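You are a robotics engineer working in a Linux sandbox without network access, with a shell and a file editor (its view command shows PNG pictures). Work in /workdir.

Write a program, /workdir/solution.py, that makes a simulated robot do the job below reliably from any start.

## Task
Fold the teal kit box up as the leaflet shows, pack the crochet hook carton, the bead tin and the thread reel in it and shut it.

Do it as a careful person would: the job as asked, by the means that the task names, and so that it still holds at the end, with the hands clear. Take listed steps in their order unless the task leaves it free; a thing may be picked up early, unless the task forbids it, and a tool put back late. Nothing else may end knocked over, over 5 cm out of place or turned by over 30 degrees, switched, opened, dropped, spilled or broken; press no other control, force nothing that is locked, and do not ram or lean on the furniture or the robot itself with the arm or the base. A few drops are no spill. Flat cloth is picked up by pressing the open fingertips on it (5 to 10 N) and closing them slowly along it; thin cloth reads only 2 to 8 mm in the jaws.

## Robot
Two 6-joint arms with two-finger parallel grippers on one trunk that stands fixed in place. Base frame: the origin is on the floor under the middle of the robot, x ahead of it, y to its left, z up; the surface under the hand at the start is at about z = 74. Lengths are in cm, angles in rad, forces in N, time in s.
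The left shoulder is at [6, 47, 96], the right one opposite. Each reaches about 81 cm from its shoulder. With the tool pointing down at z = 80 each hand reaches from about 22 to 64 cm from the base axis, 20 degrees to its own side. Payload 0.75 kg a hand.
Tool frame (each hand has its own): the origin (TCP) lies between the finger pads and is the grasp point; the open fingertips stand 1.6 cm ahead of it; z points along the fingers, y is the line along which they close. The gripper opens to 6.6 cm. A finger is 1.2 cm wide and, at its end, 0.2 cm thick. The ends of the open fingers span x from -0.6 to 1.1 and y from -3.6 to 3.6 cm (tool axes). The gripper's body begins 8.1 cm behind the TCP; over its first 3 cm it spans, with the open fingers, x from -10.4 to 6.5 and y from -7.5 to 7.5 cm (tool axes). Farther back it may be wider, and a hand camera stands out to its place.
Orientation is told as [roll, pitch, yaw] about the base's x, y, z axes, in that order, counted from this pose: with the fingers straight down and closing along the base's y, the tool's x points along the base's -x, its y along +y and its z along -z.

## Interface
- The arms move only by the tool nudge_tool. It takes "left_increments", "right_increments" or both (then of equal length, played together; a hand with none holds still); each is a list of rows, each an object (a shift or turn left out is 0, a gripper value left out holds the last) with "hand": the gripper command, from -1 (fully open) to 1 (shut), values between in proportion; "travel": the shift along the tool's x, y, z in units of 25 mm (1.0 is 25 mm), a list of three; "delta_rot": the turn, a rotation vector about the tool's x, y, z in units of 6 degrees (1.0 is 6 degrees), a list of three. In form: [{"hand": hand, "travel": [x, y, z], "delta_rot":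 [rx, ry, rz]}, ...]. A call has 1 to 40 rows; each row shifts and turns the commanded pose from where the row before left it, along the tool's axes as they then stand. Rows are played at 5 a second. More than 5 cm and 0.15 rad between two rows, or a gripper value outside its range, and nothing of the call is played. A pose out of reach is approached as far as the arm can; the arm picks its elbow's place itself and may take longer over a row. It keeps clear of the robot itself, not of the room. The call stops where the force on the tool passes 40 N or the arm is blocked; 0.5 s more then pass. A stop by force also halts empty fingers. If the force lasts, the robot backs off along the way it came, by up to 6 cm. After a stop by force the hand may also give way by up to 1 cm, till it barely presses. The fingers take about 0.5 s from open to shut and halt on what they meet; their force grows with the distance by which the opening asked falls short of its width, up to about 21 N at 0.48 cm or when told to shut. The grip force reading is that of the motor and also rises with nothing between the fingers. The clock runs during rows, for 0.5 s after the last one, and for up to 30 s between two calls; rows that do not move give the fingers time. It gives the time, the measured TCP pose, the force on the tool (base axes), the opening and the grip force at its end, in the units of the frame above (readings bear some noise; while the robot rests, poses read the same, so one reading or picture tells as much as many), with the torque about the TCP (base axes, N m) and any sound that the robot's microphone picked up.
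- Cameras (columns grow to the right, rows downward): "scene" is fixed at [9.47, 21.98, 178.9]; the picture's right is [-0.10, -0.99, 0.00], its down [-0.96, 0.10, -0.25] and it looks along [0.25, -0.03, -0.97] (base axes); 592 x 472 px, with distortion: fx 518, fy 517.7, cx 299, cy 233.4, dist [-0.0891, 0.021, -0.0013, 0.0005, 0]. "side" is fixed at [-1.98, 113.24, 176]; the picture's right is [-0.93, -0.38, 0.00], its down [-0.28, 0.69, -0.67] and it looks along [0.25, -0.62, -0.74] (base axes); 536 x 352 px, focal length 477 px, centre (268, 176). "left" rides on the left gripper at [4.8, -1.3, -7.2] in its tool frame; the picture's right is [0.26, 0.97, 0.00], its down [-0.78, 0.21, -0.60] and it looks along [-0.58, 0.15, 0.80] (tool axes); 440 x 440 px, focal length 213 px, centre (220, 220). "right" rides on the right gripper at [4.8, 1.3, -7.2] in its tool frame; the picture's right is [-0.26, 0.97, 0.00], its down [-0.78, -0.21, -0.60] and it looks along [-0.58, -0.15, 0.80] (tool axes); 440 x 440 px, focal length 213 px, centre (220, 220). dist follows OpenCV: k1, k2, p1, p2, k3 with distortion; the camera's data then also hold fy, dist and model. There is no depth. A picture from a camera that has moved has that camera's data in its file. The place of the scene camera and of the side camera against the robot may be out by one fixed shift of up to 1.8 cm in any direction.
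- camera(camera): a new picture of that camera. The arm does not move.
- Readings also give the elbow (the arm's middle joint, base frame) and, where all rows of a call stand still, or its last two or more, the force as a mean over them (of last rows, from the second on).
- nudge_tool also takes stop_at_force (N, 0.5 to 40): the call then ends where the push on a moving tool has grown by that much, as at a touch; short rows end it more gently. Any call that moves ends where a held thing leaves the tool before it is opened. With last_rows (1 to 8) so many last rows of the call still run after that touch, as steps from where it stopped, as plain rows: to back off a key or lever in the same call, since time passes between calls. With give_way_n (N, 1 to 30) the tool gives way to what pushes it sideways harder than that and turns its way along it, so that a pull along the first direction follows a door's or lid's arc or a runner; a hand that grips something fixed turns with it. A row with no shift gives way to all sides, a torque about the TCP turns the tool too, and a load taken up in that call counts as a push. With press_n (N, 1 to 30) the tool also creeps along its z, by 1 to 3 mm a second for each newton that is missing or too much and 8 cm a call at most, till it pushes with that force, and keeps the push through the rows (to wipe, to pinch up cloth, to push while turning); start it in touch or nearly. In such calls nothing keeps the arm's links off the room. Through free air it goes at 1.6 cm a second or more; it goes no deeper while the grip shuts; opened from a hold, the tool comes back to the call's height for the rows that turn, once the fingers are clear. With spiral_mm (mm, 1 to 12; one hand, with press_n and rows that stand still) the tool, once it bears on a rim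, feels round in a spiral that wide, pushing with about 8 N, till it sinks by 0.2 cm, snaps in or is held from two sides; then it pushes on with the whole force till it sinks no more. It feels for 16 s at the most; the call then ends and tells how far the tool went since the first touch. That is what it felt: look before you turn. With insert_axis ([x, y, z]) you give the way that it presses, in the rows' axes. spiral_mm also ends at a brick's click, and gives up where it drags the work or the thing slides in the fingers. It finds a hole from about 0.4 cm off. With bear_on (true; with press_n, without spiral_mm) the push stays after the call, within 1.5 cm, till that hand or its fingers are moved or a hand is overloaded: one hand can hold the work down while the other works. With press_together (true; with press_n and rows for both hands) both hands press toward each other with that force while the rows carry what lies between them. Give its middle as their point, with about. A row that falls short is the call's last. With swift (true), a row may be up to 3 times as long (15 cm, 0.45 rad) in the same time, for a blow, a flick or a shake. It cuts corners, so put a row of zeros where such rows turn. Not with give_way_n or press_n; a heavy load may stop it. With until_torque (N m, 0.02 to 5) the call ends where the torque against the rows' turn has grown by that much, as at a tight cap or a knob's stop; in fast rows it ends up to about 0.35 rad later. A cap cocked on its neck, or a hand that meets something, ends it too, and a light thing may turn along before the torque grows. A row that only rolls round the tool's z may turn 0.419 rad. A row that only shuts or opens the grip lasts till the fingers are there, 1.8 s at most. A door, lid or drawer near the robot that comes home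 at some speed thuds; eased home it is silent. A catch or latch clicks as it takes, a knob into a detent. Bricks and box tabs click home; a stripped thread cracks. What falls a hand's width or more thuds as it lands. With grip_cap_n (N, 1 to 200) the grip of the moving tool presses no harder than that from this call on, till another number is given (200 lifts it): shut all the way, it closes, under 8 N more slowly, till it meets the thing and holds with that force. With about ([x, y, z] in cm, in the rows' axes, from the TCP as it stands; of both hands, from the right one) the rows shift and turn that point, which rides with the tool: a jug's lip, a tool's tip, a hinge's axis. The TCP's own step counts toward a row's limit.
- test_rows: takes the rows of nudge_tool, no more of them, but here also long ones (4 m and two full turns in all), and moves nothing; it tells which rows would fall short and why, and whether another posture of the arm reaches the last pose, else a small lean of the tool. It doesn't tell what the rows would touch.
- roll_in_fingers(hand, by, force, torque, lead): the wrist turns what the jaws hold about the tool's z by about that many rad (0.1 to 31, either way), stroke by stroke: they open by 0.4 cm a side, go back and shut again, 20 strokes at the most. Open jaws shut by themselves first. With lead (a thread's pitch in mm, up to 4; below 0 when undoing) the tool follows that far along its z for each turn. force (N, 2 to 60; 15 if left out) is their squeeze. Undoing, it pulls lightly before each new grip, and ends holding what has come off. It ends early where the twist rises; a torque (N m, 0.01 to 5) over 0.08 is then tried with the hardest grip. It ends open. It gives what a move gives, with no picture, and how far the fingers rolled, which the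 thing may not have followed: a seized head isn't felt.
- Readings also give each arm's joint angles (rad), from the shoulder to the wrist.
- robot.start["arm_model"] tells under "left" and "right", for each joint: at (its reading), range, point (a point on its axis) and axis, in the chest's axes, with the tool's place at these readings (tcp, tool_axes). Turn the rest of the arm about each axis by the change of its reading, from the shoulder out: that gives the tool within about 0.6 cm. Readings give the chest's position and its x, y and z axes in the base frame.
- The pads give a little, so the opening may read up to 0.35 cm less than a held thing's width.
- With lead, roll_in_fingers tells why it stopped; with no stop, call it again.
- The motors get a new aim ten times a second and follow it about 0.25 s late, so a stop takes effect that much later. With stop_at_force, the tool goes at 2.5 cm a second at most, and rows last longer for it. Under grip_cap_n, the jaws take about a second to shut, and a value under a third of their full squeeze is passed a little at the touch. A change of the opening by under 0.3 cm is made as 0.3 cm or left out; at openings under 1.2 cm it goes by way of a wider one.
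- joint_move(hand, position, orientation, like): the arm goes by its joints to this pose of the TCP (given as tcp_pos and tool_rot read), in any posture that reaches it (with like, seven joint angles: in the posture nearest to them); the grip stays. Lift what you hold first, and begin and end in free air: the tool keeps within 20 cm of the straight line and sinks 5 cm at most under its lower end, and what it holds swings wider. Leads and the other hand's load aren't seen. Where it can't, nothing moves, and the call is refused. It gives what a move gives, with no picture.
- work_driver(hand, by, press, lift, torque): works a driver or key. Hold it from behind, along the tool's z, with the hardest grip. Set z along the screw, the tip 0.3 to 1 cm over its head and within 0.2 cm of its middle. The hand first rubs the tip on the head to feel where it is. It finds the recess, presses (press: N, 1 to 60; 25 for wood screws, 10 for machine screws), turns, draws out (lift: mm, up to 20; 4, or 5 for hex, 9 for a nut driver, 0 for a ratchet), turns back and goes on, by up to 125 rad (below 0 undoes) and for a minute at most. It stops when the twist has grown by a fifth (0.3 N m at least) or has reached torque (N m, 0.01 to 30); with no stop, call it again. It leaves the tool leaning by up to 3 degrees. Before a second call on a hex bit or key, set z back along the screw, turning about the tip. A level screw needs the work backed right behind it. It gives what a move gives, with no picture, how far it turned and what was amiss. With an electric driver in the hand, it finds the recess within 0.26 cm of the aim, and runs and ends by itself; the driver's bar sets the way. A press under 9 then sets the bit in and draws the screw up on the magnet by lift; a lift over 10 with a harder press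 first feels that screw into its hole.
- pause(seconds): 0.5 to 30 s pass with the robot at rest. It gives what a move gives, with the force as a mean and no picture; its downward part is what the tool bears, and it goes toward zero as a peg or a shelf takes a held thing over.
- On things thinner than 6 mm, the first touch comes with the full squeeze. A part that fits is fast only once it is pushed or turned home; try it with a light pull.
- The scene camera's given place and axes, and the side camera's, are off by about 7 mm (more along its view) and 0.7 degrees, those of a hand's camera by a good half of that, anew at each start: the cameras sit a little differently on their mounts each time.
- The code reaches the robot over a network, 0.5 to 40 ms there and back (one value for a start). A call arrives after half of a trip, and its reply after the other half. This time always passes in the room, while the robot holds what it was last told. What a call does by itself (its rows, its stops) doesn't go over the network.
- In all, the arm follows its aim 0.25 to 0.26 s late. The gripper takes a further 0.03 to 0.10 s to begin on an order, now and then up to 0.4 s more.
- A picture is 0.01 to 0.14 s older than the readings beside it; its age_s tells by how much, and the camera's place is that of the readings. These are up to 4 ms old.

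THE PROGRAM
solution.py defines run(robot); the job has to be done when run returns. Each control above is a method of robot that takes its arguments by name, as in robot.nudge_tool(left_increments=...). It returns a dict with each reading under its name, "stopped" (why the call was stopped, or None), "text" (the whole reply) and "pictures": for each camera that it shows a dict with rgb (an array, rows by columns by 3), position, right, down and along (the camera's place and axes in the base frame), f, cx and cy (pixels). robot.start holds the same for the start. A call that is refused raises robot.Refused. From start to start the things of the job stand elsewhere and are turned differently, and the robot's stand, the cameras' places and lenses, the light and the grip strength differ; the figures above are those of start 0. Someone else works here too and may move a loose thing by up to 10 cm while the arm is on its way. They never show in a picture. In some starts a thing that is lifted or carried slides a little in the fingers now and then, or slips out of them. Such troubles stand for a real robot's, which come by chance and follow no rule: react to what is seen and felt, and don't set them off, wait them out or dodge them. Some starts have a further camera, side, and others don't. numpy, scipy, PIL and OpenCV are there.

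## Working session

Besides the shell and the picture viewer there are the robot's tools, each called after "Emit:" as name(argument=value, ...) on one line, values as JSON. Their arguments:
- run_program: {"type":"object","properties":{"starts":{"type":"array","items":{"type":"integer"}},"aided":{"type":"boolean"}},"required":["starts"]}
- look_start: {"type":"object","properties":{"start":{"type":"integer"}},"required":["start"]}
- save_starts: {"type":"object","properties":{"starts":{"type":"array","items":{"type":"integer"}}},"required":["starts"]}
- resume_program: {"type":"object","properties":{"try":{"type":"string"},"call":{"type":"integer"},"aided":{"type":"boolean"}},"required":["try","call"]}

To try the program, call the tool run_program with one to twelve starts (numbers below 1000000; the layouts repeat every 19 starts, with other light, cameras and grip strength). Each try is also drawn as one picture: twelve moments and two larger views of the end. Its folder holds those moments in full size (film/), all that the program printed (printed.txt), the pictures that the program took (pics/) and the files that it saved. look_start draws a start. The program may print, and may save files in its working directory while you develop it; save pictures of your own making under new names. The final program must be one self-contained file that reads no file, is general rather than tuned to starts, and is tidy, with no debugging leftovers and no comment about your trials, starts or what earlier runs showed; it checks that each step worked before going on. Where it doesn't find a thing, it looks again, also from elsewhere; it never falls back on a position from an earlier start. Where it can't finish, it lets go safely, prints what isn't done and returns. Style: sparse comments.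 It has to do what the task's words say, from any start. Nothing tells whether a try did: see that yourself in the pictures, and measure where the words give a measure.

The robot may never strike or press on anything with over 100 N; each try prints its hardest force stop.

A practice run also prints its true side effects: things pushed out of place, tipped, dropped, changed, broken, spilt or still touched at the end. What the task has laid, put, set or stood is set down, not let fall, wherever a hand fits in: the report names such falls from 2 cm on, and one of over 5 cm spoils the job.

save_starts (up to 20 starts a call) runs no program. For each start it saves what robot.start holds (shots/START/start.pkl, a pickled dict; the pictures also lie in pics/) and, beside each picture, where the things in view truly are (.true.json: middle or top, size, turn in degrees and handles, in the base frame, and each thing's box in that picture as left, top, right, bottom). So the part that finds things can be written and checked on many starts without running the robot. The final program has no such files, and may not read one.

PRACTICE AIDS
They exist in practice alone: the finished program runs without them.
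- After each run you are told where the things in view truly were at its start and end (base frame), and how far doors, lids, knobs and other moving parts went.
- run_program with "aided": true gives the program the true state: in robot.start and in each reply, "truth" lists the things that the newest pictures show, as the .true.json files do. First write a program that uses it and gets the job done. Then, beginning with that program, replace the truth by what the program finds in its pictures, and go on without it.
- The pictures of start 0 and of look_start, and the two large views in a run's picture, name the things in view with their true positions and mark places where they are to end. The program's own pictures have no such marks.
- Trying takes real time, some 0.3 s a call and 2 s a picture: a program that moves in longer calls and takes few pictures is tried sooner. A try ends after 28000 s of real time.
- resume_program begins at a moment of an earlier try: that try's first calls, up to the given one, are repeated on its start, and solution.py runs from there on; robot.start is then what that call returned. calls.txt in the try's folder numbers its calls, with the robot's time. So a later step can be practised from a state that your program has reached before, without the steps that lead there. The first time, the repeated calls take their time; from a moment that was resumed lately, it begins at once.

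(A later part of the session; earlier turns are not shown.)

```bash
cd /workdir && ls && wc -l src/*.py solution.py && cat src/h_job.py
```

```text
core.py
data.py
dev.py
dry.py
ed.py
mk.py
mk.sh
mock.py
montage.py
old
pics
pm.py
prim.py
rect.py
reg.py
rl.py
runs
shots
sm.py
solution.py
src
start0
t_a.py
t_b.py
t_c.py
t_cal1.py
t_cal2.py
t_d.py
t_d2.py
t_e.py
t_f.py
t_fit1.py
t_g.py
t_h.py
t_tip.py
t_top.py
top.py
tr.py
v
vis.py
xlib.py
   163 src/a_geom.py
   188 src/b_model.py
   251 src/c_track.py
    95 src/d_items.py
   211 src/e_hands.py
   298 src/f_bench.py
   391 src/g_fold.py
   107 src/h_job.py
  1814 solution.py
  3518 total
# ---------------------------------------------------------------- the job

PACKED = {'tin': (-3.8, -2), 'reel': (3.8, -2.2), 'carton': (0, 3.5)}


class Job(Folder):
    def make_room(self):
        self.clear_way(FOLDING_PLACE)

    def fold_sides(self):
        box = self.box
        if max(box['near side'], box['far side']) < 10 and (box['x'] > 42.5 or self.crease('near side').pitch > 10):
            self.watch()
            self.drag_blank(FOLDING_PLACE + (1, 0))
        for name in sorted(('near side', 'far side'), reverse=box.point(-8.6, 1)[0] > 30):
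            self.fold_flap(name, 85, FOLDING_PLACE)

    def crease_inner_wall(self):
        self.fold_flap('inner', 17, FOLDING_PLACE)

    def make_room_in_front(self):
        self.clear_way(PACKING_PLACE)

    def fold_wings(self):
        for name in ('near wing', 'far wing'):
            self.fold_flap(name, 86, PACKING_PLACE, 1.3)

    def fold_lid_flap(self):
        self.fold_flap('flap', 76, PACKING_PLACE)

    def place_of(self, name):
        return Spot(self.box.point(*PACKED[name])[:2], self.box['yaw'])

    def is_packed(self, name):
        """Whether a thing lies in its place, clear of where the flap and the wings come down."""
        spot, place = self.things[name], self.place_of(name)
        off = np.abs((spot.xy - place.xy) @ about(UP, place.heading)[:2, :2])
        if name == 'carton':
            return (off < (.7, 1.3)).all() and abs(sin(spot.heading - place.heading)) < .18
        return (off < 1.2).all()

    def put_in(self, name):
        if self.reach('right', self.things[name].xy) > 61 and self.grip('right', name, self.place_of(name))[0] < -1.5:
            spot = self.spot_at_hand(name, WORKING_ROOM[1:2])
            if spot:
                self.carry('right', name, spot)
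        self.carry('right', name, self.place_of(name), in_box=True)

    def pack(self):
        for _ in range(10):
            self.hands.stow('left')
            self.box.jostle(.5, 1.5)
            self.inspect('right', 0, 0)
            unseen = set(PACKED) - self.note_things(self.hands.picture('right'), PACKED, .2)
            for name in filter(self.is_packed, unseen):
                self.look_closely('right', name)
            loose = [name for name in PACKED if not self.is_packed(name)]
            if not loose:
                return
            try:
                self.put_in(loose[0])
            except Setback:
                self.let_go()
        raise Setback('the things are not all in the box')

    STEPS = (('find the blank', Bench.calibrate), ('make room', make_room), ('fold the sides', fold_sides),
             ('crease the inner wall', crease_inner_wall), ('make room in front', make_room_in_front),
             ('fold the front ears', Folder.fold_front_ears), ('lock the front wall', Folder.fold_front),
             ('fold the back ears', Folder.fold_back_ears), ('fold the wings', fold_wings), ('fold the flap', fold_lid_flap),
             ('raise the back wall', Folder.crease_back), ('pack the things', pack), ('shut the lid', Folder.shut))

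    def let_go(self):
        """Opens both hands where they are and lifts them clear."""
        hands = self.hands
        hands.pressing.clear()
        for hand in SHOULDER:
            try:
                here = hands.pose(hand)._replace(gap=min(OPEN, hands.gap(hand) + 1.5))
                hands.move(hand, here, here, raised(hand, here, 10), cap=200)
            except (Setback, hands.robot.Refused):
                hands.resync(hand)

    def attempt(self, step):
        for tries_left in (2, 1, 0):
            try:
                return step(self)
            except (Setback, self.hands.robot.Refused) as trouble:
                if not tries_left:
                    raise Failure(trouble)
                self.let_go()

    def work(self, first=0):
        for n, (_, step) in list(enumerate(self.STEPS))[first:]:
            try:
                self.attempt(step)
            except Failure as trouble:
                print(f'Stopped, as {trouble}. Not done: {", ".join(name for name, _ in self.STEPS[n:])}.')
                self.let_go()
                break
        try:
            self.stow_both()
        except (Setback, self.hands.robot.Refused) as trouble:
            print(f'The hands are not stowed: {trouble}.')


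def run(robot):
    Job(robot).work()
```

```bash
cd /workdir && cat src/f_bench.py
```

```text
# ---------------------------------------------------------------- finding and moving things on the bench

FOLDING_PLACE, PACKING_PLACE = vec(39.5, 19), vec(38.5, -1.5)
WORKING_ROOM = [PACKING_PLACE + np.array([(u0, v0), (u1, v0), (u1, 20), (u0, 20)])
                for u0, u1, v0 in ((-9, 9, -20), (-11, 12, -9), (1.5, 7.5, -32))]
END = {-1: 'near', 1: 'far'}


def glide(box, goal):
    """The box's centre and turn along a slide that ends square at the goal."""
    start = vec(box['x'], box['y'])
    return [(vec(*start + (goal - start) * k, TABLE), about(UP, box['yaw'] * (1 - k))) for k in np.linspace(0, 1, 7)]


def footprints(box, poses):
    """For each panel, its corners over the table in all of the box's poses."""
    return [np.vstack([points @ R.T + centre for centre, R in poses])[:, :2] for points in box.corners()]


def survey_poses(hand, box, count=7):
    """Poses that show the blank from many sides, the most upright one first."""
    random, poses = np.random.RandomState(1), []
    for _ in range(6000):
        tip = vec(*random.uniform((30, box['y'] - 24, TABLE + 9), (46, box['y'] + 22, TABLE + 16)))
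        pose = tip_at(tip, leaning(hand, tip, *random.uniform((0, -170, -110), (50, 170, 110))), OPEN)
        sight = unit(box.point(0, 0) - pose.p - pose.R @ vec(4.8, 0, -7.2))
        in_view = sight @ pose.R @ vec(-.5, 0, .87) > .87 and sight[2] < -.5
        if in_view and 28 < (pose.p - 9 * pose.R[:, 2])[0] < 45 and margin(hand, [pose]) > .8:
            poses.append(pose)
            if len(poses) == 80:
                break
    if len(poses) < count:
        raise Failure(f'the {hand} hand cannot get a view of the blank')
    joints = np.array([inverse(hand, pose.p, pose.R) for pose in poses]) * (2, 2, 2, 1, 1.5, .5)
    chosen = [int(np.argmin([pose.R[2, 2] + .1 * abs(q[5]) for pose, q in zip(poses, joints)]))]
    while len(chosen) < count:
        chosen.append(int(np.linalg.norm(joints[:, None] - joints[chosen], axis=2).min(1).argmax()))
    return [poses[k] for k in chosen]


def viewpoints(hand, spot, distance=18):
    for lean, spin, bearing in ((5, 0, 0), (20, 70, -40), (20, -70, 40), (25, 0, 0), (35, 60, 20), (35, -60, -20), (45, 0, 0)):
        R = leaning(hand, spot, lean, spin, bearing)
        pose = tip_at(spot - distance * R[:, 2], R, OPEN)
        if margin(hand, [pose]) > 0 and pose.p[0] > 25:
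            yield pose


class Bench:
    """Keeps track of the box and the things, and moves them about."""

    def __init__(self, robot):
        self.box = Tracker()
        self.hands = Hands(robot, self.box)
        self.things = {}
        for hand in SHOULDER:
            data, pose = robot.start['pictures'][hand], self.hands.read(hand)
            axes = np.array([data['right'], data['down'], data['along']])
            self.box.mounts[hand] = pose.R.T @ (data['position'] - pose.p), axes @ pose.R

    def stow_both(self):
        for hand in SHOULDER:
            self.hands.stow(hand)

    def calibrate(self):
        """Finds the flat blank and learns from many views of it how each arm and camera errs."""
        box, hands = self.box, self.hands
        self.stow_both()
        box.restart(FOLDING_PLACE)
        scene = hands.picture('scene')
        box.search(scene, range(-80, 81, 4))
        if not box.observe(scene):
            raise Setback('the flat blank cannot be seen')
        for hand in SHOULDER:
            pictures = []
            for pose in survey_poses(hand, box):
                hands.travel(hand, pose, height=14)
                pictures.append(hands.picture(hand))
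            hands.stow(hand)
            box.fit_fingertips(hand, pictures)
            fingers = np.uint8(np.median([picture.known for picture in pictures], 0) < .5)
            hands.clear[hand] = np.float32(1 - fingers)
            for picture in pictures:
                picture.known *= hands.clear[hand]
            if sum(box.observe(picture) for picture in pictures) < len(pictures) - 1:
                raise Setback('the views of the blank do not agree')
        for camera in ('scene', *SHOULDER):
            box.settle(camera)

    def watch(self, y=None):
        """Posts the right hand in front of the box, clear of the left, for its camera to look on."""
        point = vec(38, (self.box['y'] if y is None else y) - 35, TABLE + 16)
        poses = [tip_at(point, about(UP, 90) @ frame(vec(sin(lean), 0, -cos(lean)), vec(0, 1, 0)), OPEN) for lean in (50, 40, 30)]
        self.hands.park('right', next((pose for pose in poses if margin('right', [pose]) > 0), poses[-1]))

    def look(self, *hands, guesses=()):
        """Measures the box with the scene camera and these hands' cameras, from where they are.

        Each guess gives angles and spreads for some folds; the first one that fits holds.
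        """
        box, pictures = self.box, [self.hands.picture(camera) for camera in ('scene', *hands)]
        for picture in pictures:
            picture.hide([(vec(*xy, TABLE + 1), KINDS[name].width / 2 + .5)
                          for name, spot in self.things.items() for xy in spine(name, spot)])
        for doubtful in (False, True):
            for guess in guesses or [{}]:
                box.guess(guess)
                if doubtful:
                    box.doubt()
                if box.observe(*pictures):
                    return True
        return False

    def inspect(self, hand, u, v, *others, folds=(), guesses=()):
        """Measures the box from over (u, v) till the folds are known; looks for it afresh if it has moved."""
        box = self.box
        for _ in range(2):
            for pose in list(viewpoints(hand, box.point(u, v, 2)))[:3]:
                self.hands.travel(hand, pose)
                if self.look(hand, *others, guesses=guesses) and all(box.spread(name) < 4.5 for name in folds):
                    return
            self.stow_both()
            box.search(self.hands.picture('scene'), range(-40, 41, 4))
            self.look(guesses=guesses)
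        raise Setback('the box does not look as it should')

    def check(self, hands, u, v, *folds, guesses=()):
        """Measures the box after it was handled, and moves the first of the hands for that only if need be."""
        self.box.jostle()
        seen = self.look(*hands, guesses=guesses)
        if not seen or any(self.box.spread(name) > 4 for name in folds):
            self.inspect(hands[0], u, v, *hands[1:], folds=folds, guesses=() if seen else guesses)

    def let_up(self, hand, by=8):
        touch = self.hands.aim[hand]._replace(force=np.zeros(3))
        self.hands.move(hand, touch, shifted(touch, by * UP))

    def drag_blank(self, goal):
        """Draws the flat blank to a place under both fingertips."""
        box, hands = self.box, self.hands
        point = box.point(-1, 4, CARD)
        touch = tip_at(point, leaning('left', point, 12), OPEN)
        pressing = touch._replace(force=-14 * UP)
        hands.travel('left', shifted(touch, 1.2 * UP))
        hands.move('left', touch, pressing, shifted(pressing, vec(*goal, TABLE) - box.point(0, 0)), step=1)
        self.let_up('left')
        box.guess({'x': (goal[0], 3), 'y': (goal[1], 3), 'yaw': (box['yaw'], 6)})
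        self.check(('left', 'right'), 0, 0)

    def slide_box(self, goal, within=.8):
        """Takes the box by a standing side, slides it to a place and squares it."""
        box, hands = self.box, self.hands
        end = -1 if box['near side'] > 60 else 1
        for _ in range(4):
            if np.linalg.norm((box['x'], box['y']) - goal) < within and abs(box['yaw']) < 3 * within:
                return
            self.watch(min(box['y'], goal[1]))

            def way(pitch):
                return [Crease('left', centre + R @ vec(8.6 * end, 4, 0), R @ vec(end, 0, 0), pitch, sign).middle((0, 3.5), 0)
                        for centre, R in glide(box, goal)]

            sign = Crease('left', box.point(8.6 * end, 4), box.direction(end, 0)).sign
            path = way(next((pitch for pitch in (0, 10, 20) if margin('left', way(pitch)) > 0), 30))
            pinch = shifted(path[0], box.direction(4.4 * end * cos(box[END[end] + ' side']), 0, -.2))
            hands.travel('left', shifted(pinch, 3.7 * UP)._replace(gap=4))
            hands.move('left', pinch)
            hands.move('left', pinch._replace(gap=0))
            hands.move('left', *path, step=1.5, turn=3.5)
            free = path[-1]._replace(gap=OPEN)
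            hands.move('left', free, free, free, shifted(free, 6 * UP))
            box.guess({'x': (goal[0], 1.5), 'y': (goal[1], 1.5), 'yaw': (0, 5)})
            box.loosen(END[end] + ' side', 3)
            self.check(('left', 'right'), 0, 3)
        raise Setback('the box does not slide to its place')

    def note_things(self, picture, names=KINDS, misfit=.3):
        """Takes down where a picture shows the things. Returns the names of those it shows."""
        shown = set()
        for name in names:
            before = self.things[name].xy if name in self.things else PACKING_PLACE
            seen = [(m + np.linalg.norm(spot.xy - before) / 150, spot)
                    for m, spot in sightings(name, picture, self.box.eye(picture)) if m < misfit]
            if seen:
                self.things[name] = min(seen, key=lambda sighting: sighting[0])[1]
                shown.add(name)
        return shown

    def find_things(self, names=KINDS):
        """Looks over the table, from more places if need be, till all the things named are seen."""
        self.stow_both()
        missing = set(names) - self.note_things(self.hands.picture('scene'), names, .35)
        for hand, x, y in (('right', 42, -12), ('right', 50, -24), ('right', 34, -26), ('right', 38, 2), ('left', 46, 8)):
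            for pose in list(viewpoints(hand, vec(x, y, TABLE), 24))[:bool(missing)]:
                self.hands.stow('left' if hand == 'right' else 'right')
                self.hands.travel(hand, pose, height=16)
                missing -= self.note_things(self.hands.picture(hand), missing)
        if missing:
            raise Setback(f'the {" and the ".join(missing)} cannot be seen')

    def look_closely(self, hand, name):
        for attempt in range(2):
            for pose in list(viewpoints(hand, vec(*self.things[name].xy, TABLE + 1), 12))[:3]:
                before = self.things[name].xy
                self.hands.travel(hand, pose)
                if self.note_things(self.hands.picture(hand), [name], .2):
                    if np.linalg.norm(self.things[name].xy - before) < 4:
                        return
                    break
            else:
                self.find_things([name])
        raise Setback(f'the {name} cannot be seen from close by')

    def others(self, name):
        return [(other, spot) for other, spot in self.things.items() if other != name]

    def grip(self, hand, name, there):
        return grips(hand, name, self.things[name], there, Relief(self.box, self.others(name)))

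    def carry(self, hand, name, there, in_box=False):
        """Takes a thing where it is seen to be and sets it down at a spot."""
        hands, width = self.hands, KINDS[name].width
        hands.stow('left' if hand == 'right' else 'right')
        self.look_closely(hand, name)
        here = self.things[name]
        score, taking, setting = self.grip(hand, name, there)
        if score < -5:
            raise Setback(f'the {hand} hand cannot take the {name}')
        over = 7.2 if self.box['near side'] > 20 and (in_box or here.xy[1] > self.box['y'] - 15) else 3.5
        grasp = tip_at(vec(*here.xy, TABLE + .55), taking, min(OPEN, width + 2))
        hands.travel(hand, shifted(grasp, 3 * UP))
        hands.move(hand, grasp, step=1)
        hands.move(hand, grasp._replace(gap=0), cap=12)
        grasp = grasp._replace(gap=None)
        put = tip_at(vec(*there.xy, hands.tip(hand)[2] + CARD * in_box - .1), setting)
        lifted, above = shifted(grasp, over * UP), shifted(put, over * UP)
        held = abs(hands.gap(hand) - width + .1) < .45
        held = held and hands.move(hand, lifted, *swing(hand, lifted, above), *[shifted(put, 2.5 * UP)] * 2, turn=7, tries=1)
        if held and hands.gap(hand) > width - .7:
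            hands.trim(hand)
            hands.move(hand, put, step=.8)
            self.things[name] = there
        else:
            held = False
        end = hands.aim[hand]._replace(gap=min(OPEN, max(hands.gap(hand), width) + 1))
        hands.move(hand, end, cap=200)
        hands.move(hand, shifted(end, max(0, TABLE + 9 - end.p[2]) * UP), step=1.5)
        if not held:
            raise Setback(f'the {name} did not stay in the grip')

    def free_spot(self, name, areas, cost):
        """The cheapest spot on the table that is clear of the areas and of the other things, or None."""
        plan, radius = Plan(), KINDS[name].width / 2
        distances, options = plan.distances(areas), []
        for xy in Plan((33, -28), (59, 0), 1).xy.reshape(-1, 2):
            for heading in (0, 90) if name == 'carton' else (0,):
                points = spine(name, Spot(xy, heading))
                if (points > (32.5, -28.5)).all() and (points[:, 0] < np.where(points[:, 1] < -14, 58.5, 52)).all():
                    space = min(distances[tuple(plan.cells(points).T)].min() - 1,
                                *[room(points, *other) - 3 for other in self.others(name)]) - radius
                    options.append((cost(xy) - 30 * min(space - .5, 0), space, Spot(xy, heading)))
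        _, space, spot = min(options, key=lambda option: option[0])
        return spot if space > -.5 else None

    def spot_at_hand(self, name, areas):
        here = self.things[name].xy
        return self.free_spot(name, areas, lambda xy: np.linalg.norm(xy - here) + 5 * max(self.reach('right', xy) - 57, 0))

    def clear_way(self, goal):
        """Sets aside what lies where the box is to slide, where the hands are to work, or too far for the right hand."""
        box, plan = self.box, Plan()
        poses = glide(box, goal)
        areas = footprints(box, poses) + WORKING_ROOM
        if box['near side'] < 10:
            areas += footprints(box, [(centre, poses[0][1]) for centre, _ in poses])
        distances = plan.distances(areas)

        def in_way(name, farthest):
            nearest = distances[tuple(plan.cells(spine(name, self.things[name])).T)].min()
            return nearest < KINDS[name].width / 2 + .3 or self.reach('right', self.things[name].xy) > farthest

        self.find_things()
        for name in ('carton', 'tin', 'reel') * 3:
            if self.reach('right', self.things[name].xy) > 65:
                spot = self.free_spot(name, footprints(box, poses[:1]), lambda xy: max(self.reach(hand, xy) for hand in SHOULDER))
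                if spot:
                    self.carry('left', name, spot)
            spot = in_way(name, 61) and self.spot_at_hand(name, areas)
            if spot:
                self.carry('right', name, spot)
        if any(in_way(name, 65) for name in KINDS):
            raise Setback('there is no room to set the things aside')

    @staticmethod
    def reach(hand, xy):
        return np.linalg.norm(xy - SHOULDER[hand][:2])
```

```bash
cd /workdir && cat src/g_fold.py
```

```text
# ---------------------------------------------------------------- folding

# A point of the crease, the way the flap lies from it, its length, and how far inside a finger may stand.
Flap = namedtuple('Flap', 'u v outward length depth')
FLAPS = {'near side': Flap(-8.6, 1, (-1, 0), 5.4, 4.3), 'far side': Flap(8.6, 2, (1, 0), 5.4, 4.3),
         'near wing': Flap(-8.25, 23.5, (-1, 0), 4.75, 3.8), 'far wing': Flap(8.25, 23.5, (1, 0), 4.75, 3.8),
         'inner': Flap(-2, -14.1, (0, -1), 5.5, 4.3), 'flap': Flap(0, 30.1, (0, 1), 4.65, 3.8)}


def on_front(wall, bend, along, off=0.0, facing=0.0):
    """A place on the inner wall, seen from the front crease, for given angles of the front and the inner wall."""
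    slope = wall + bend
    return (vec(0, .075) + 5.41 * polar(wall) + .49 * polar(wall + bend / 2) + along * polar(slope)
            + .075 * polar(slope - 90) - off * polar(max(slope, facing)))


def on_lid(wall, lid, along, off=0.0, flap=0.0, down=0.0):
    """A place (v, h) on the lid or, down from its end, on its flap."""
    return (vec(8.45, .075) + 5.4 * polar(wall) + along * polar(wall + lid) + off * polar(wall + lid - 90)
            + down * polar(wall + lid + flap))


class Folder(Bench):
    """Creases the card. It springs back by about 40 %, so every fold is overbent and then measured."""

    def angle(self, name):
        return self.box[name] + (self.box['top'] if name == 'inner' else 0)

    def crease(self, name):
        flap = FLAPS[name]

        def reach(crease):
            return margin('left', [crease.inner((-d, 0), roll, span) for d, span in ((.5, OPEN), (4.5, 1))
                                   for roll in (-3, 20, 30, 38, 45)])

        creases = [Crease('left', self.box.point(flap.u, flap.v), self.box.direction(*flap.outward), pitch)
                   for pitch in (0, 10, 15, 20, 25, 30, 35)]
        return next((crease for crease in creases if reach(crease) > 0), max(creases, key=reach))

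    def land(self, crease, depth, roll, over, force):
        """Stands the inner fingertip on the card, depth inside the crease. Returns where it is aimed."""
        hands, place = self.hands, vec(-depth, CARD)
        hands.travel('left', crease.inner(place + (0, over + 1.5), roll, OPEN), crease.inner(place + (0, over), roll, OPEN))
        touch = place + (0, .2 * (roll < 0))
        hands.move('left', crease.inner(touch + (0, .5), roll, OPEN), crease.inner(touch, roll, OPEN),
                   crease.inner(touch, roll, OPEN, force), step=1)
        return place

    def skim(self, crease, place, roll, force):
        """Rolls the hand till the outer fingertip, which stood on the table, only just clears it."""
        hands = self.hands
        table = max(crease.tip(hands, 1)[1], crease.tip(hands, -1)[1] - .25)
        roll += max(0, -2 - crease.roll(hands))
        for n in range(10):
            clearance = crease.tip(hands, 1)[1] - table
            if n and .008 < clearance < .05:
                break
            roll += .4 if clearance <= .008 else -max(.25, 6 * clearance)
            hands.move('left', crease.inner(place, roll, OPEN, force))
        return roll

    def squeeze(self, crease, place, roll, force, least, cap):
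        hands = self.hands
        while hands.gap('left') > least + .3:
            gap = max(least, hands.gap('left') - 1.5)
            spans = np.linspace(hands.gap('left'), gap, 5)[1:]
            hands.move('left', *[crease.inner(place, roll, span, force) for span in spans], cap=cap)
            if hands.gap('left') > gap + .3:
                break

    def let_spring(self, crease, place, roll, force):
        gap = self.hands.gap('left')
        way = [crease.inner(place, roll + (2 - roll) * k * k, min(OPEN, gap + (OPEN - gap) * 1.3 * k), force * (1 - k))
               for k in np.linspace(0, 1, 10)[1:]]
        self.hands.move('left', *way, crease.inner(place + (0, 7), 2, OPEN), step=3, turn=7.4, cap=200)

    def lever_up(self, name):
        """Takes the flap between a fingertip inside the crease and one at its edge, and rolls the hand inward."""
        hands, flap, crease, rest = self.hands, FLAPS[name], self.crease(name), max(0, self.angle(name))
        flat, force = rest < 10, vec(0, -17)
        depth = min(OPEN - flap.length * cos(rest) - (.55 if rest < 30 else .7), flap.depth)
        roll = -3 if flat else .5
        place = self.land(crease, depth, roll, flap.length * sin(rest) + 1.2, force)
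        if flat:
            roll = self.skim(crease, place, roll, force)
        if rest < 20:
            span, force = flap.length * cos(rest) + depth, force - (1, 0)
            hands.move('left', *[crease.inner(place, roll, s, force, s - span + .8) for s in ((OPEN + span) / 2, span)], cap=7)
        else:
            self.squeeze(crease, place, roll, force, depth + .4, 8)
        gap = hands.gap('left')
        edge_on = gap > depth + 1.2
        rolls = roll + vec(1.5, 3.5, 6, 9, 12, 16, 20, 25, 30, 35, 40, 45) if flat else np.linspace(roll, 45, 10)[1:]
        way = [crease.inner(place, r, gap if edge_on else depth * cos(r) + .4, force * (1 - r / 150), edge_on) for r in rolls]
        hands.move('left', *way, turn=7, cap=7 if edge_on else 12)
        if not flat:
            self.squeeze(crease, place, rolls[-1], .7 * force, .3, 7 if edge_on else 14)
        self.let_spring(crease, place, rolls[-1], .7 * force)

    def overbend(self, name, gap):
        """Presses a standing flap nearly flat onto the inner finger and holds it there."""
        flap, crease, force = FLAPS[name], self.crease(name), vec(0, -16)
        depth = min(flap.depth, OPEN - flap.length * cos(self.angle(name)) - .95)
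        place = self.land(crease, depth, 1, 6.2, force)
        way = [crease.inner(place, roll, depth * cos(roll) + .4, force) for roll in np.linspace(1, 42, 10)]
        way += [crease.inner(place, 42, span, .8 * force) for span in [*np.linspace(way[-1].gap, gap, 5)] + [gap] * 8]
        self.hands.move('left', *way, turn=7)
        self.let_spring(crease, place, 42, .5 * force)

    def fold_flap(self, name, least, place, gap=1.6):
        """Works a flap up till it rests at the least angle or more. Each stroke drags the box, so it is put back."""
        box, flap = self.box, FLAPS[name]
        self.watch()
        self.check(('left', 'right'), .6 * flap.u, flap.v)
        for _ in range(16):
            if self.angle(name) >= least:
                return
            if max(box['near side'], box['far side']) > 60:
                self.slide_box(place, 2.6)
            rest = self.angle(name)
            if flap.depth + flap.length * cos(rest) < OPEN - .45:
                self.overbend(name, gap)
                gap = max(gap - .25, .6)
                box.expect(name, box[name] + 6, 12)
            else:
                self.lever_up(name)
                box.expect(name, box[name] + 15, 25)
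            box.guess({ear: (box[ear] - 10, 12) for ear in FOLDS if PANELS[ear].parent == name and rest > 36})
            self.check(('left', 'right'), .6 * flap.u, flap.v, name)
        raise Setback(f'the {name} does not stay up')

    def hold_down(self, u, v, lean, spin=0, bearing=0):
        point = self.box.point(u, v, CARD)
        touch = tip_at(point, leaning('left', point, lean, spin, bearing), 0, x=0)
        self.hands.travel('left', shifted(touch, 1.2 * UP))
        self.hands.move('left', touch, touch._replace(force=-18 * UP), step=.7)

    def twist_ear(self, end):
        """Pinches a front ear from above and turns it in, as far as the wrist allows."""
        box, hands, side, name = self.box, self.hands, END[end] + ' side', END[end] + ' front ear'
        outward, ahead, hinge = box.direction(end, 0), box.direction(0, -1), box.point(8.6 * end, -8.3, .08)

        def pose(wall, fold, flip, lean, gap=None):
            upward, inward = outward * cos(wall) + UP * sin(wall), UP * cos(wall) - outward * sin(wall)
            along = ahead * cos(fold) + inward * sin(fold)
            point = hinge + 3.5 * upward + 3.8 * along
            slant = np.tan(np.radians(lean)) * (along @ unit((SHOULDER['right'] - point) * FLAT))
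            return tip_at(point, frame(-upward - slant * along, flip * cross(upward, along)), gap)

        def turn(last, *grip):
            # lifted at first, so that the ear's lower edge passes over the front wall's
            return [shifted(pose(85, fold, *grip), np.interp(fold, (30, 90), (.6, 0)) * UP) for fold in np.linspace(box[name], last, 14)]

        def ease(plan):
            way = turn(*plan)
            joints = [inverse('right', p, R) for p, R, *_ in way]
            if margin('right', way) < -1.2 or np.abs(np.diff([q[5] for q in joints])).max() > 2:
                return -99
            return plan[0] / 30 + min(0, margin('right', way)) - .01 * plan[2] - .01 * max(abs(q[5]) for q in joints)

        plans = [(last, flip, lean) for last in (162, 90) if last > box[name] + 60 for flip in (1, -1) for lean in (0, 10, 20, 30)]
        last, *grip = plan = max(plans, key=ease)
        if ease(plan) < -50:
            raise Setback(f'the {name} is out of reach')
        astride, way, rest = pose(box[side], box[name], *grip, 4), turn(last, *grip), .58 * last - 6
        hands.travel('right', shifted(astride, 3.5 * UP))
        hands.move('right', astride)
        hands.move('right', astride._replace(gap=0))
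        if hands.move('right', way[0], *way, *way[-1:] * 6, turn=7.4, tries=1):
            hands.move('right', *[pose(86, fold, *grip) for fold in np.linspace(last, rest + 7, 5)], pose(86, rest, *grip, 2.5), turn=7.4)
        free = hands.aim['right']._replace(gap=3)
        hands.move('right', free, free, shifted(free, 5 * UP), shifted(free, 9 * UP)._replace(gap=OPEN), step=3)

    def fold_front_ears(self):
        box, hands = self.box, self.hands
        self.slide_box(PACKING_PLACE)
        for end in (-1, 1):
            name = END[end] + ' front ear'
            for _ in range(5):
                if box[name] > 76:
                    break
                if 'left' not in hands.pressing:
                    self.watch()
                    self.hold_down(0, 21, 20)
                    box.loosen(name, 6)
                    self.check(('right',), 0, -8, name)
                self.twist_ear(end)
                box.loosen(END[end] + ' side', 5)
                box.expect(name, 65, 35)
                self.check(('right',), 4 * end, -8, name)
            else:
                raise Setback(f'the {name} does not stay in')
        self.watch()
        if 'left' in hands.pressing:
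            self.let_up('left')

    def roll_front_over(self, crease):
        """One finger raises the front wall while the other bends the inner wall over the ears and down."""
        box, hands, bend = self.box, self.hands, self.angle('inner')

        def under(wall, bend, roll, span, back=0):
            out, h = on_front(wall, bend, 5.25, 1.7, 113 + roll)
            return crease.inner((out + .15 + back, max(h, .35)), roll, span)

        def astride(wall, bend, low):
            place = on_front(wall, bend, 3.55) + (.15, .2)
            across = vec(.1 + low * cos(wall), low) - place
            return crease.inner(place, np.degrees(np.arctan2(across[1], across[0])), np.hypot(*across))

        rising = [(box['front'], bend, -40, 0), (7, bend + 14, -40, 0), (14, bend + 22, -40, 0), (27, bend + 25, -42, 1.5),
                  (40, bend + 28, -45, 4), (55, bend + 30, -48, 4.6), (68, 63, -50, 4.8), (74, 67, -46, 4.8)]
        start = under(*rising[0], 1.5)
        hands.travel('right', shifted(start, 2 * UP), start)
        hands.move('right', *[under(wall, max(bend, min(more, 67)), *rest) for wall, more, *rest in rising if wall >= box['front']],
                   astride(80, max(bend, 78), 4.2), step=.7)
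        hands.move('right', astride(82, 95, 4), astride(83, 110, 3.9), astride(84, 125, 3.7), step=.7)
        hands.move('right', astride(86, 138, 3.2), astride(88, 150, 2.7), crease.outer((.15, 2), 0, 1.9), step=.7)

    def press_home(self):
        """Presses the top of the front wall down till the tabs click into their slots."""
        box, hands = self.box, self.hands
        fingers = unit(box.direction(.84, -.27, -1))
        top = tip_at(box.point(-5.5, -8.1, 5.85), frame(fingers, cross(fingers, box.direction(0, 1))), 0)
        touch = hands.aim['left']._replace(force=np.zeros(3))
        up, near = shifted(touch, box.direction(-5, 2, 7)), shifted(top, box.direction(-2, 3, 3))
        hands.move('left', touch, up, *swing('left', up, near), shifted(top, 2 * UP), *[shifted(top, 1.3 * UP)] * 2, turn=7.4)
        hands.trim('left')
        hands.move('left', top, step=.5)
        for force in (10, 16, 22, 27):
            if 'click' in hands.heard or not hands.move('left', top._replace(force=-force * UP), tries=1):
                break
        hands.move('left', top, shifted(top, 1.5 * UP), shifted(top, box.direction(-5, 7, 3)))

    def fold_front(self):
        box, hands = self.box, self.hands
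        self.slide_box(PACKING_PLACE, 1.5)
        self.watch()
        self.hold_down(-2, 6, 30, 180, -38)
        box.loosen('inner', 3)
        self.check(('right',), 0, -12)
        crease, hands.heard = Crease('right', box.point(4.5, -8.45), box.direction(0, -1)), ''
        if box['front'] < 70:
            self.roll_front_over(crease)
        else:
            hands.travel('right', crease.outer((2, 7.5), 0, OPEN))
            hands.move('right', crease.outer((2, 2.3), 0, OPEN), crease.outer((.15, 2), 0, 1.9), step=.7)
        hands.move('right', *[crease.outer((.1, 2), 0, span) for span in (1.4, .9, .6, .6)])
        hands.move('right', *[hands.aim['right']._replace(gap=0)] * 3, cap=12)
        self.press_home()
        pinch = hands.aim['right']._replace(gap=3)
        hands.move('right', pinch, pinch, pinch, shifted(pinch, 7 * UP), cap=200)
        hands.stow('left')
        self.watch()
        walls = [END[end] + part for end in END for part in (' side', ' front ear')]
        locked = {'front': (90, 1), 'top': (93, 1), 'inner': (87, 1), **{name: (90, 1) for name in walls}}
        sprung = {'front': (45, 25), 'top': (15, 10), 'inner': (65, 25), **{name: (box[name], 8) for name in walls}}
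        self.check(('right',), 0, -5, 'front', guesses=[locked] if 'click' in hands.heard else [locked, sprung])
        if 'click' not in hands.heard:
            raise Setback('the inner wall has not locked')

    def from_outside(self):
        return frame(self.box.direction(0, sin(58), -cos(58)), self.box.direction(-1, 0))

    def bear_on_front(self):
        """Leans on the top of the front wall with the flanks of the right fingers."""
        box, R = self.box, self.from_outside()
        touch = Way(box.point(0, -8.2, 5.55) - R @ vec(1.35, 0, .2), R, 4)
        self.hands.travel('right', shifted(touch, box.direction(0, -.7, 2)))
        self.hands.move('right', shifted(touch, box.direction(0, -.7)), touch._replace(force=box.direction(0, 5, -14)), step=.5)

    def leave_front(self):
        touch = self.hands.aim['right']._replace(force=np.zeros(3))
        self.hands.move('right', touch, shifted(touch, .8 * UP), shifted(touch, self.box.direction(0, -4.5, 1.5)))

    def sweep_ear(self, end):
        """Pushes a back ear round with the shut fingers."""
        box, hands = self.box, self.hands
        R = leaning('left', box.point(6 * end, 8), 12)

        def at(fold, h=3.2):
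            return tip_at(box.point(end * (8.6 - 4 * sin(fold)), 8.22 + 4 * cos(fold), h), R, 0)

        first = box[END[end] + ' back ear'] - 28
        hands.travel('left', at(first, 7))
        hands.move('left', *map(at, np.linspace(first, 147, 12)), *[at(147)] * 10, *map(at, np.linspace(147, 65, 5)), at(65, 8))

    def fold_back_ears(self):
        box = self.box
        self.hands.stow('left')
        self.bear_on_front()
        box.jostle()
        for end in END:
            box.loosen(END[end] + ' back ear', 6)
        self.inspect('left', 0, 9)
        for end in (1, -1):
            name = END[end] + ' back ear'
            for _ in range(4):
                if box[name] > 80:
                    break
                self.sweep_ear(end)
                box.jostle()
                box.expect(name, 65, 35)
                self.inspect('left', 4 * end, 9, folds=[name])
            else:
                raise Setback(f'the {name} does not stay in')
        self.leave_front()

    def crease_back(self):
        """Raises the lid by its flap so that the back wall keeps a bend."""
        box, hands = self.box, self.hands
        self.slide_box(PACKING_PLACE, 2)
        hands.stow('left')
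        self.bear_on_front()
        box.jostle()
        self.inspect('left', 0, 22)
        crease, first = Crease('left', box.point(0, 0), box.direction(0, 1), 20), box['back']

        def at(wall, gap=None):
            return crease.middle(on_lid(wall, box['lid'], 16.25, 0, box['flap'], 2.6), min(.8 * wall, 42), gap)

        hands.travel('left', shifted(at(first, 3.5), 4 * UP))
        hands.move('left', at(first))
        hands.move('left', at(first, 0), cap=14)
        hands.move('left', *map(at, np.linspace(first, 65, 8)), *[at(65)] * 6, *map(at, np.linspace(65, 20, 4)))
        hands.move('left', at(20, 4), at(20, 4), shifted(at(20, 4), 6 * UP), cap=200)
        self.leave_front()
        box.jostle()
        box.guess({'back': (14, 8), 'lid': (4, 6), 'flap': (box['flap'], 5)})
        self.watch()
        self.inspect('left', 0, 20, 'right', folds=['back'])
        if box['back'] + .75 * box['lid'] < 10:
            raise Setback('the back wall does not stay up')

    def bring_lid_over(self):
        """Gets under the lid and carries it over till its wings have entered the box."""
        box = self.box
        crease = Crease('left', box.point(0, 0), box.direction(0, 1))

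        def behind(wall, lid, along, lean=55):
            return crease.middle(on_lid(wall, lid, along, .2), -lean, 0)

        self.hands.travel('left', behind(5, 0, 21, 42))
        self.hands.move('left', behind(5, 0, 17, 42), behind(10, 0, 15.3, 44), behind(25, 0, 15.3, 48), behind(40, 8, 15),
                        behind(52, 18, 14.5), behind(65, 28, 13), behind(75, 32, 11.5), behind(84, 36, 10.5),
                        behind(90, 43, 9.6), behind(90, 50, 9.3), behind(90, 57, 8.9), step=1.2)

    def on_top(self, lid):
        """The shut left fingers on the lid, over the middle of the box."""
        crease = Crease('left', self.box.point(0, 0), self.box.direction(0, 1))
        return crease.middle((1, 5.55 + 7.45 * cos(lid) / sin(lid)), -55, 0)

    def tuck_flap(self):
        """Lowers the lid while the right fingertips steer its flap in behind the front wall."""
        box, hands = self.box, self.hands

        def flap_at(lid, flap, down=2.9):
            v, h = on_lid(90, lid, 16.25, 0, flap, down)
            return tip_at(box.point(0, v - .15, h), self.from_outside(), 4, x=-.3)

        hands.move('right', flap_at(68, 25, 5.5))
        hands.move('left', self.on_top(68), step=.5)
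        box.jostle(.7, 2)
        self.look('right', guesses=[{'back': (90, 1), 'lid': (67, 4), 'flap': (76, 6)}])
        hands.move('right', *[flap_at(68, flap) for flap in (50, 70, 90, 112)], step=.7)
        hands.go({'left': [self.on_top(lid) for lid in (71, 74, 77, 80)],
                  'right': [flap_at(71, 112), flap_at(74, 112, 2.8), flap_at(77, 110, 2.4), flap_at(80, 106, 1.8)]})
        hands.move('right', flap_at(80, 20, 3), flap_at(70, 10, 7))
        hands.move('left', self.on_top(85), self.on_top(89), step=.5)
        hands.move('left', self.on_top(80), shifted(self.on_top(80), box.direction(0, 4, 9)))

    def shut(self):
        box, hands = self.box, self.hands
        hands.stow('left')
        if box['back'] < 70:
            self.bear_on_front()
            box.jostle()
            self.inspect('left', 0, 15)
            self.bring_lid_over()
            hands.move('left', self.on_top(60), self.on_top(63), step=.5)
            self.leave_front()
        else:
            hands.travel('right', tip_at(box.point(0, -14, 8), self.from_outside(), 4))
            hands.travel('left', self.on_top(min(box['lid'], 63) - 10))
            hands.move('left', self.on_top(63), step=.5)
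        self.tuck_flap()
        hands.stow('left')
        self.watch()
        self.check(('right',), 0, -4, 'lid', guesses=[{'back': (88, 2), 'lid': (80, 16), 'flap': (85, 5)},
                                                     {'back': (40, 20), 'lid': (25, 20), 'flap': (80, 5)}])
        if box['back'] + box['lid'] < 173:
            raise Setback('the lid does not stay shut')
```

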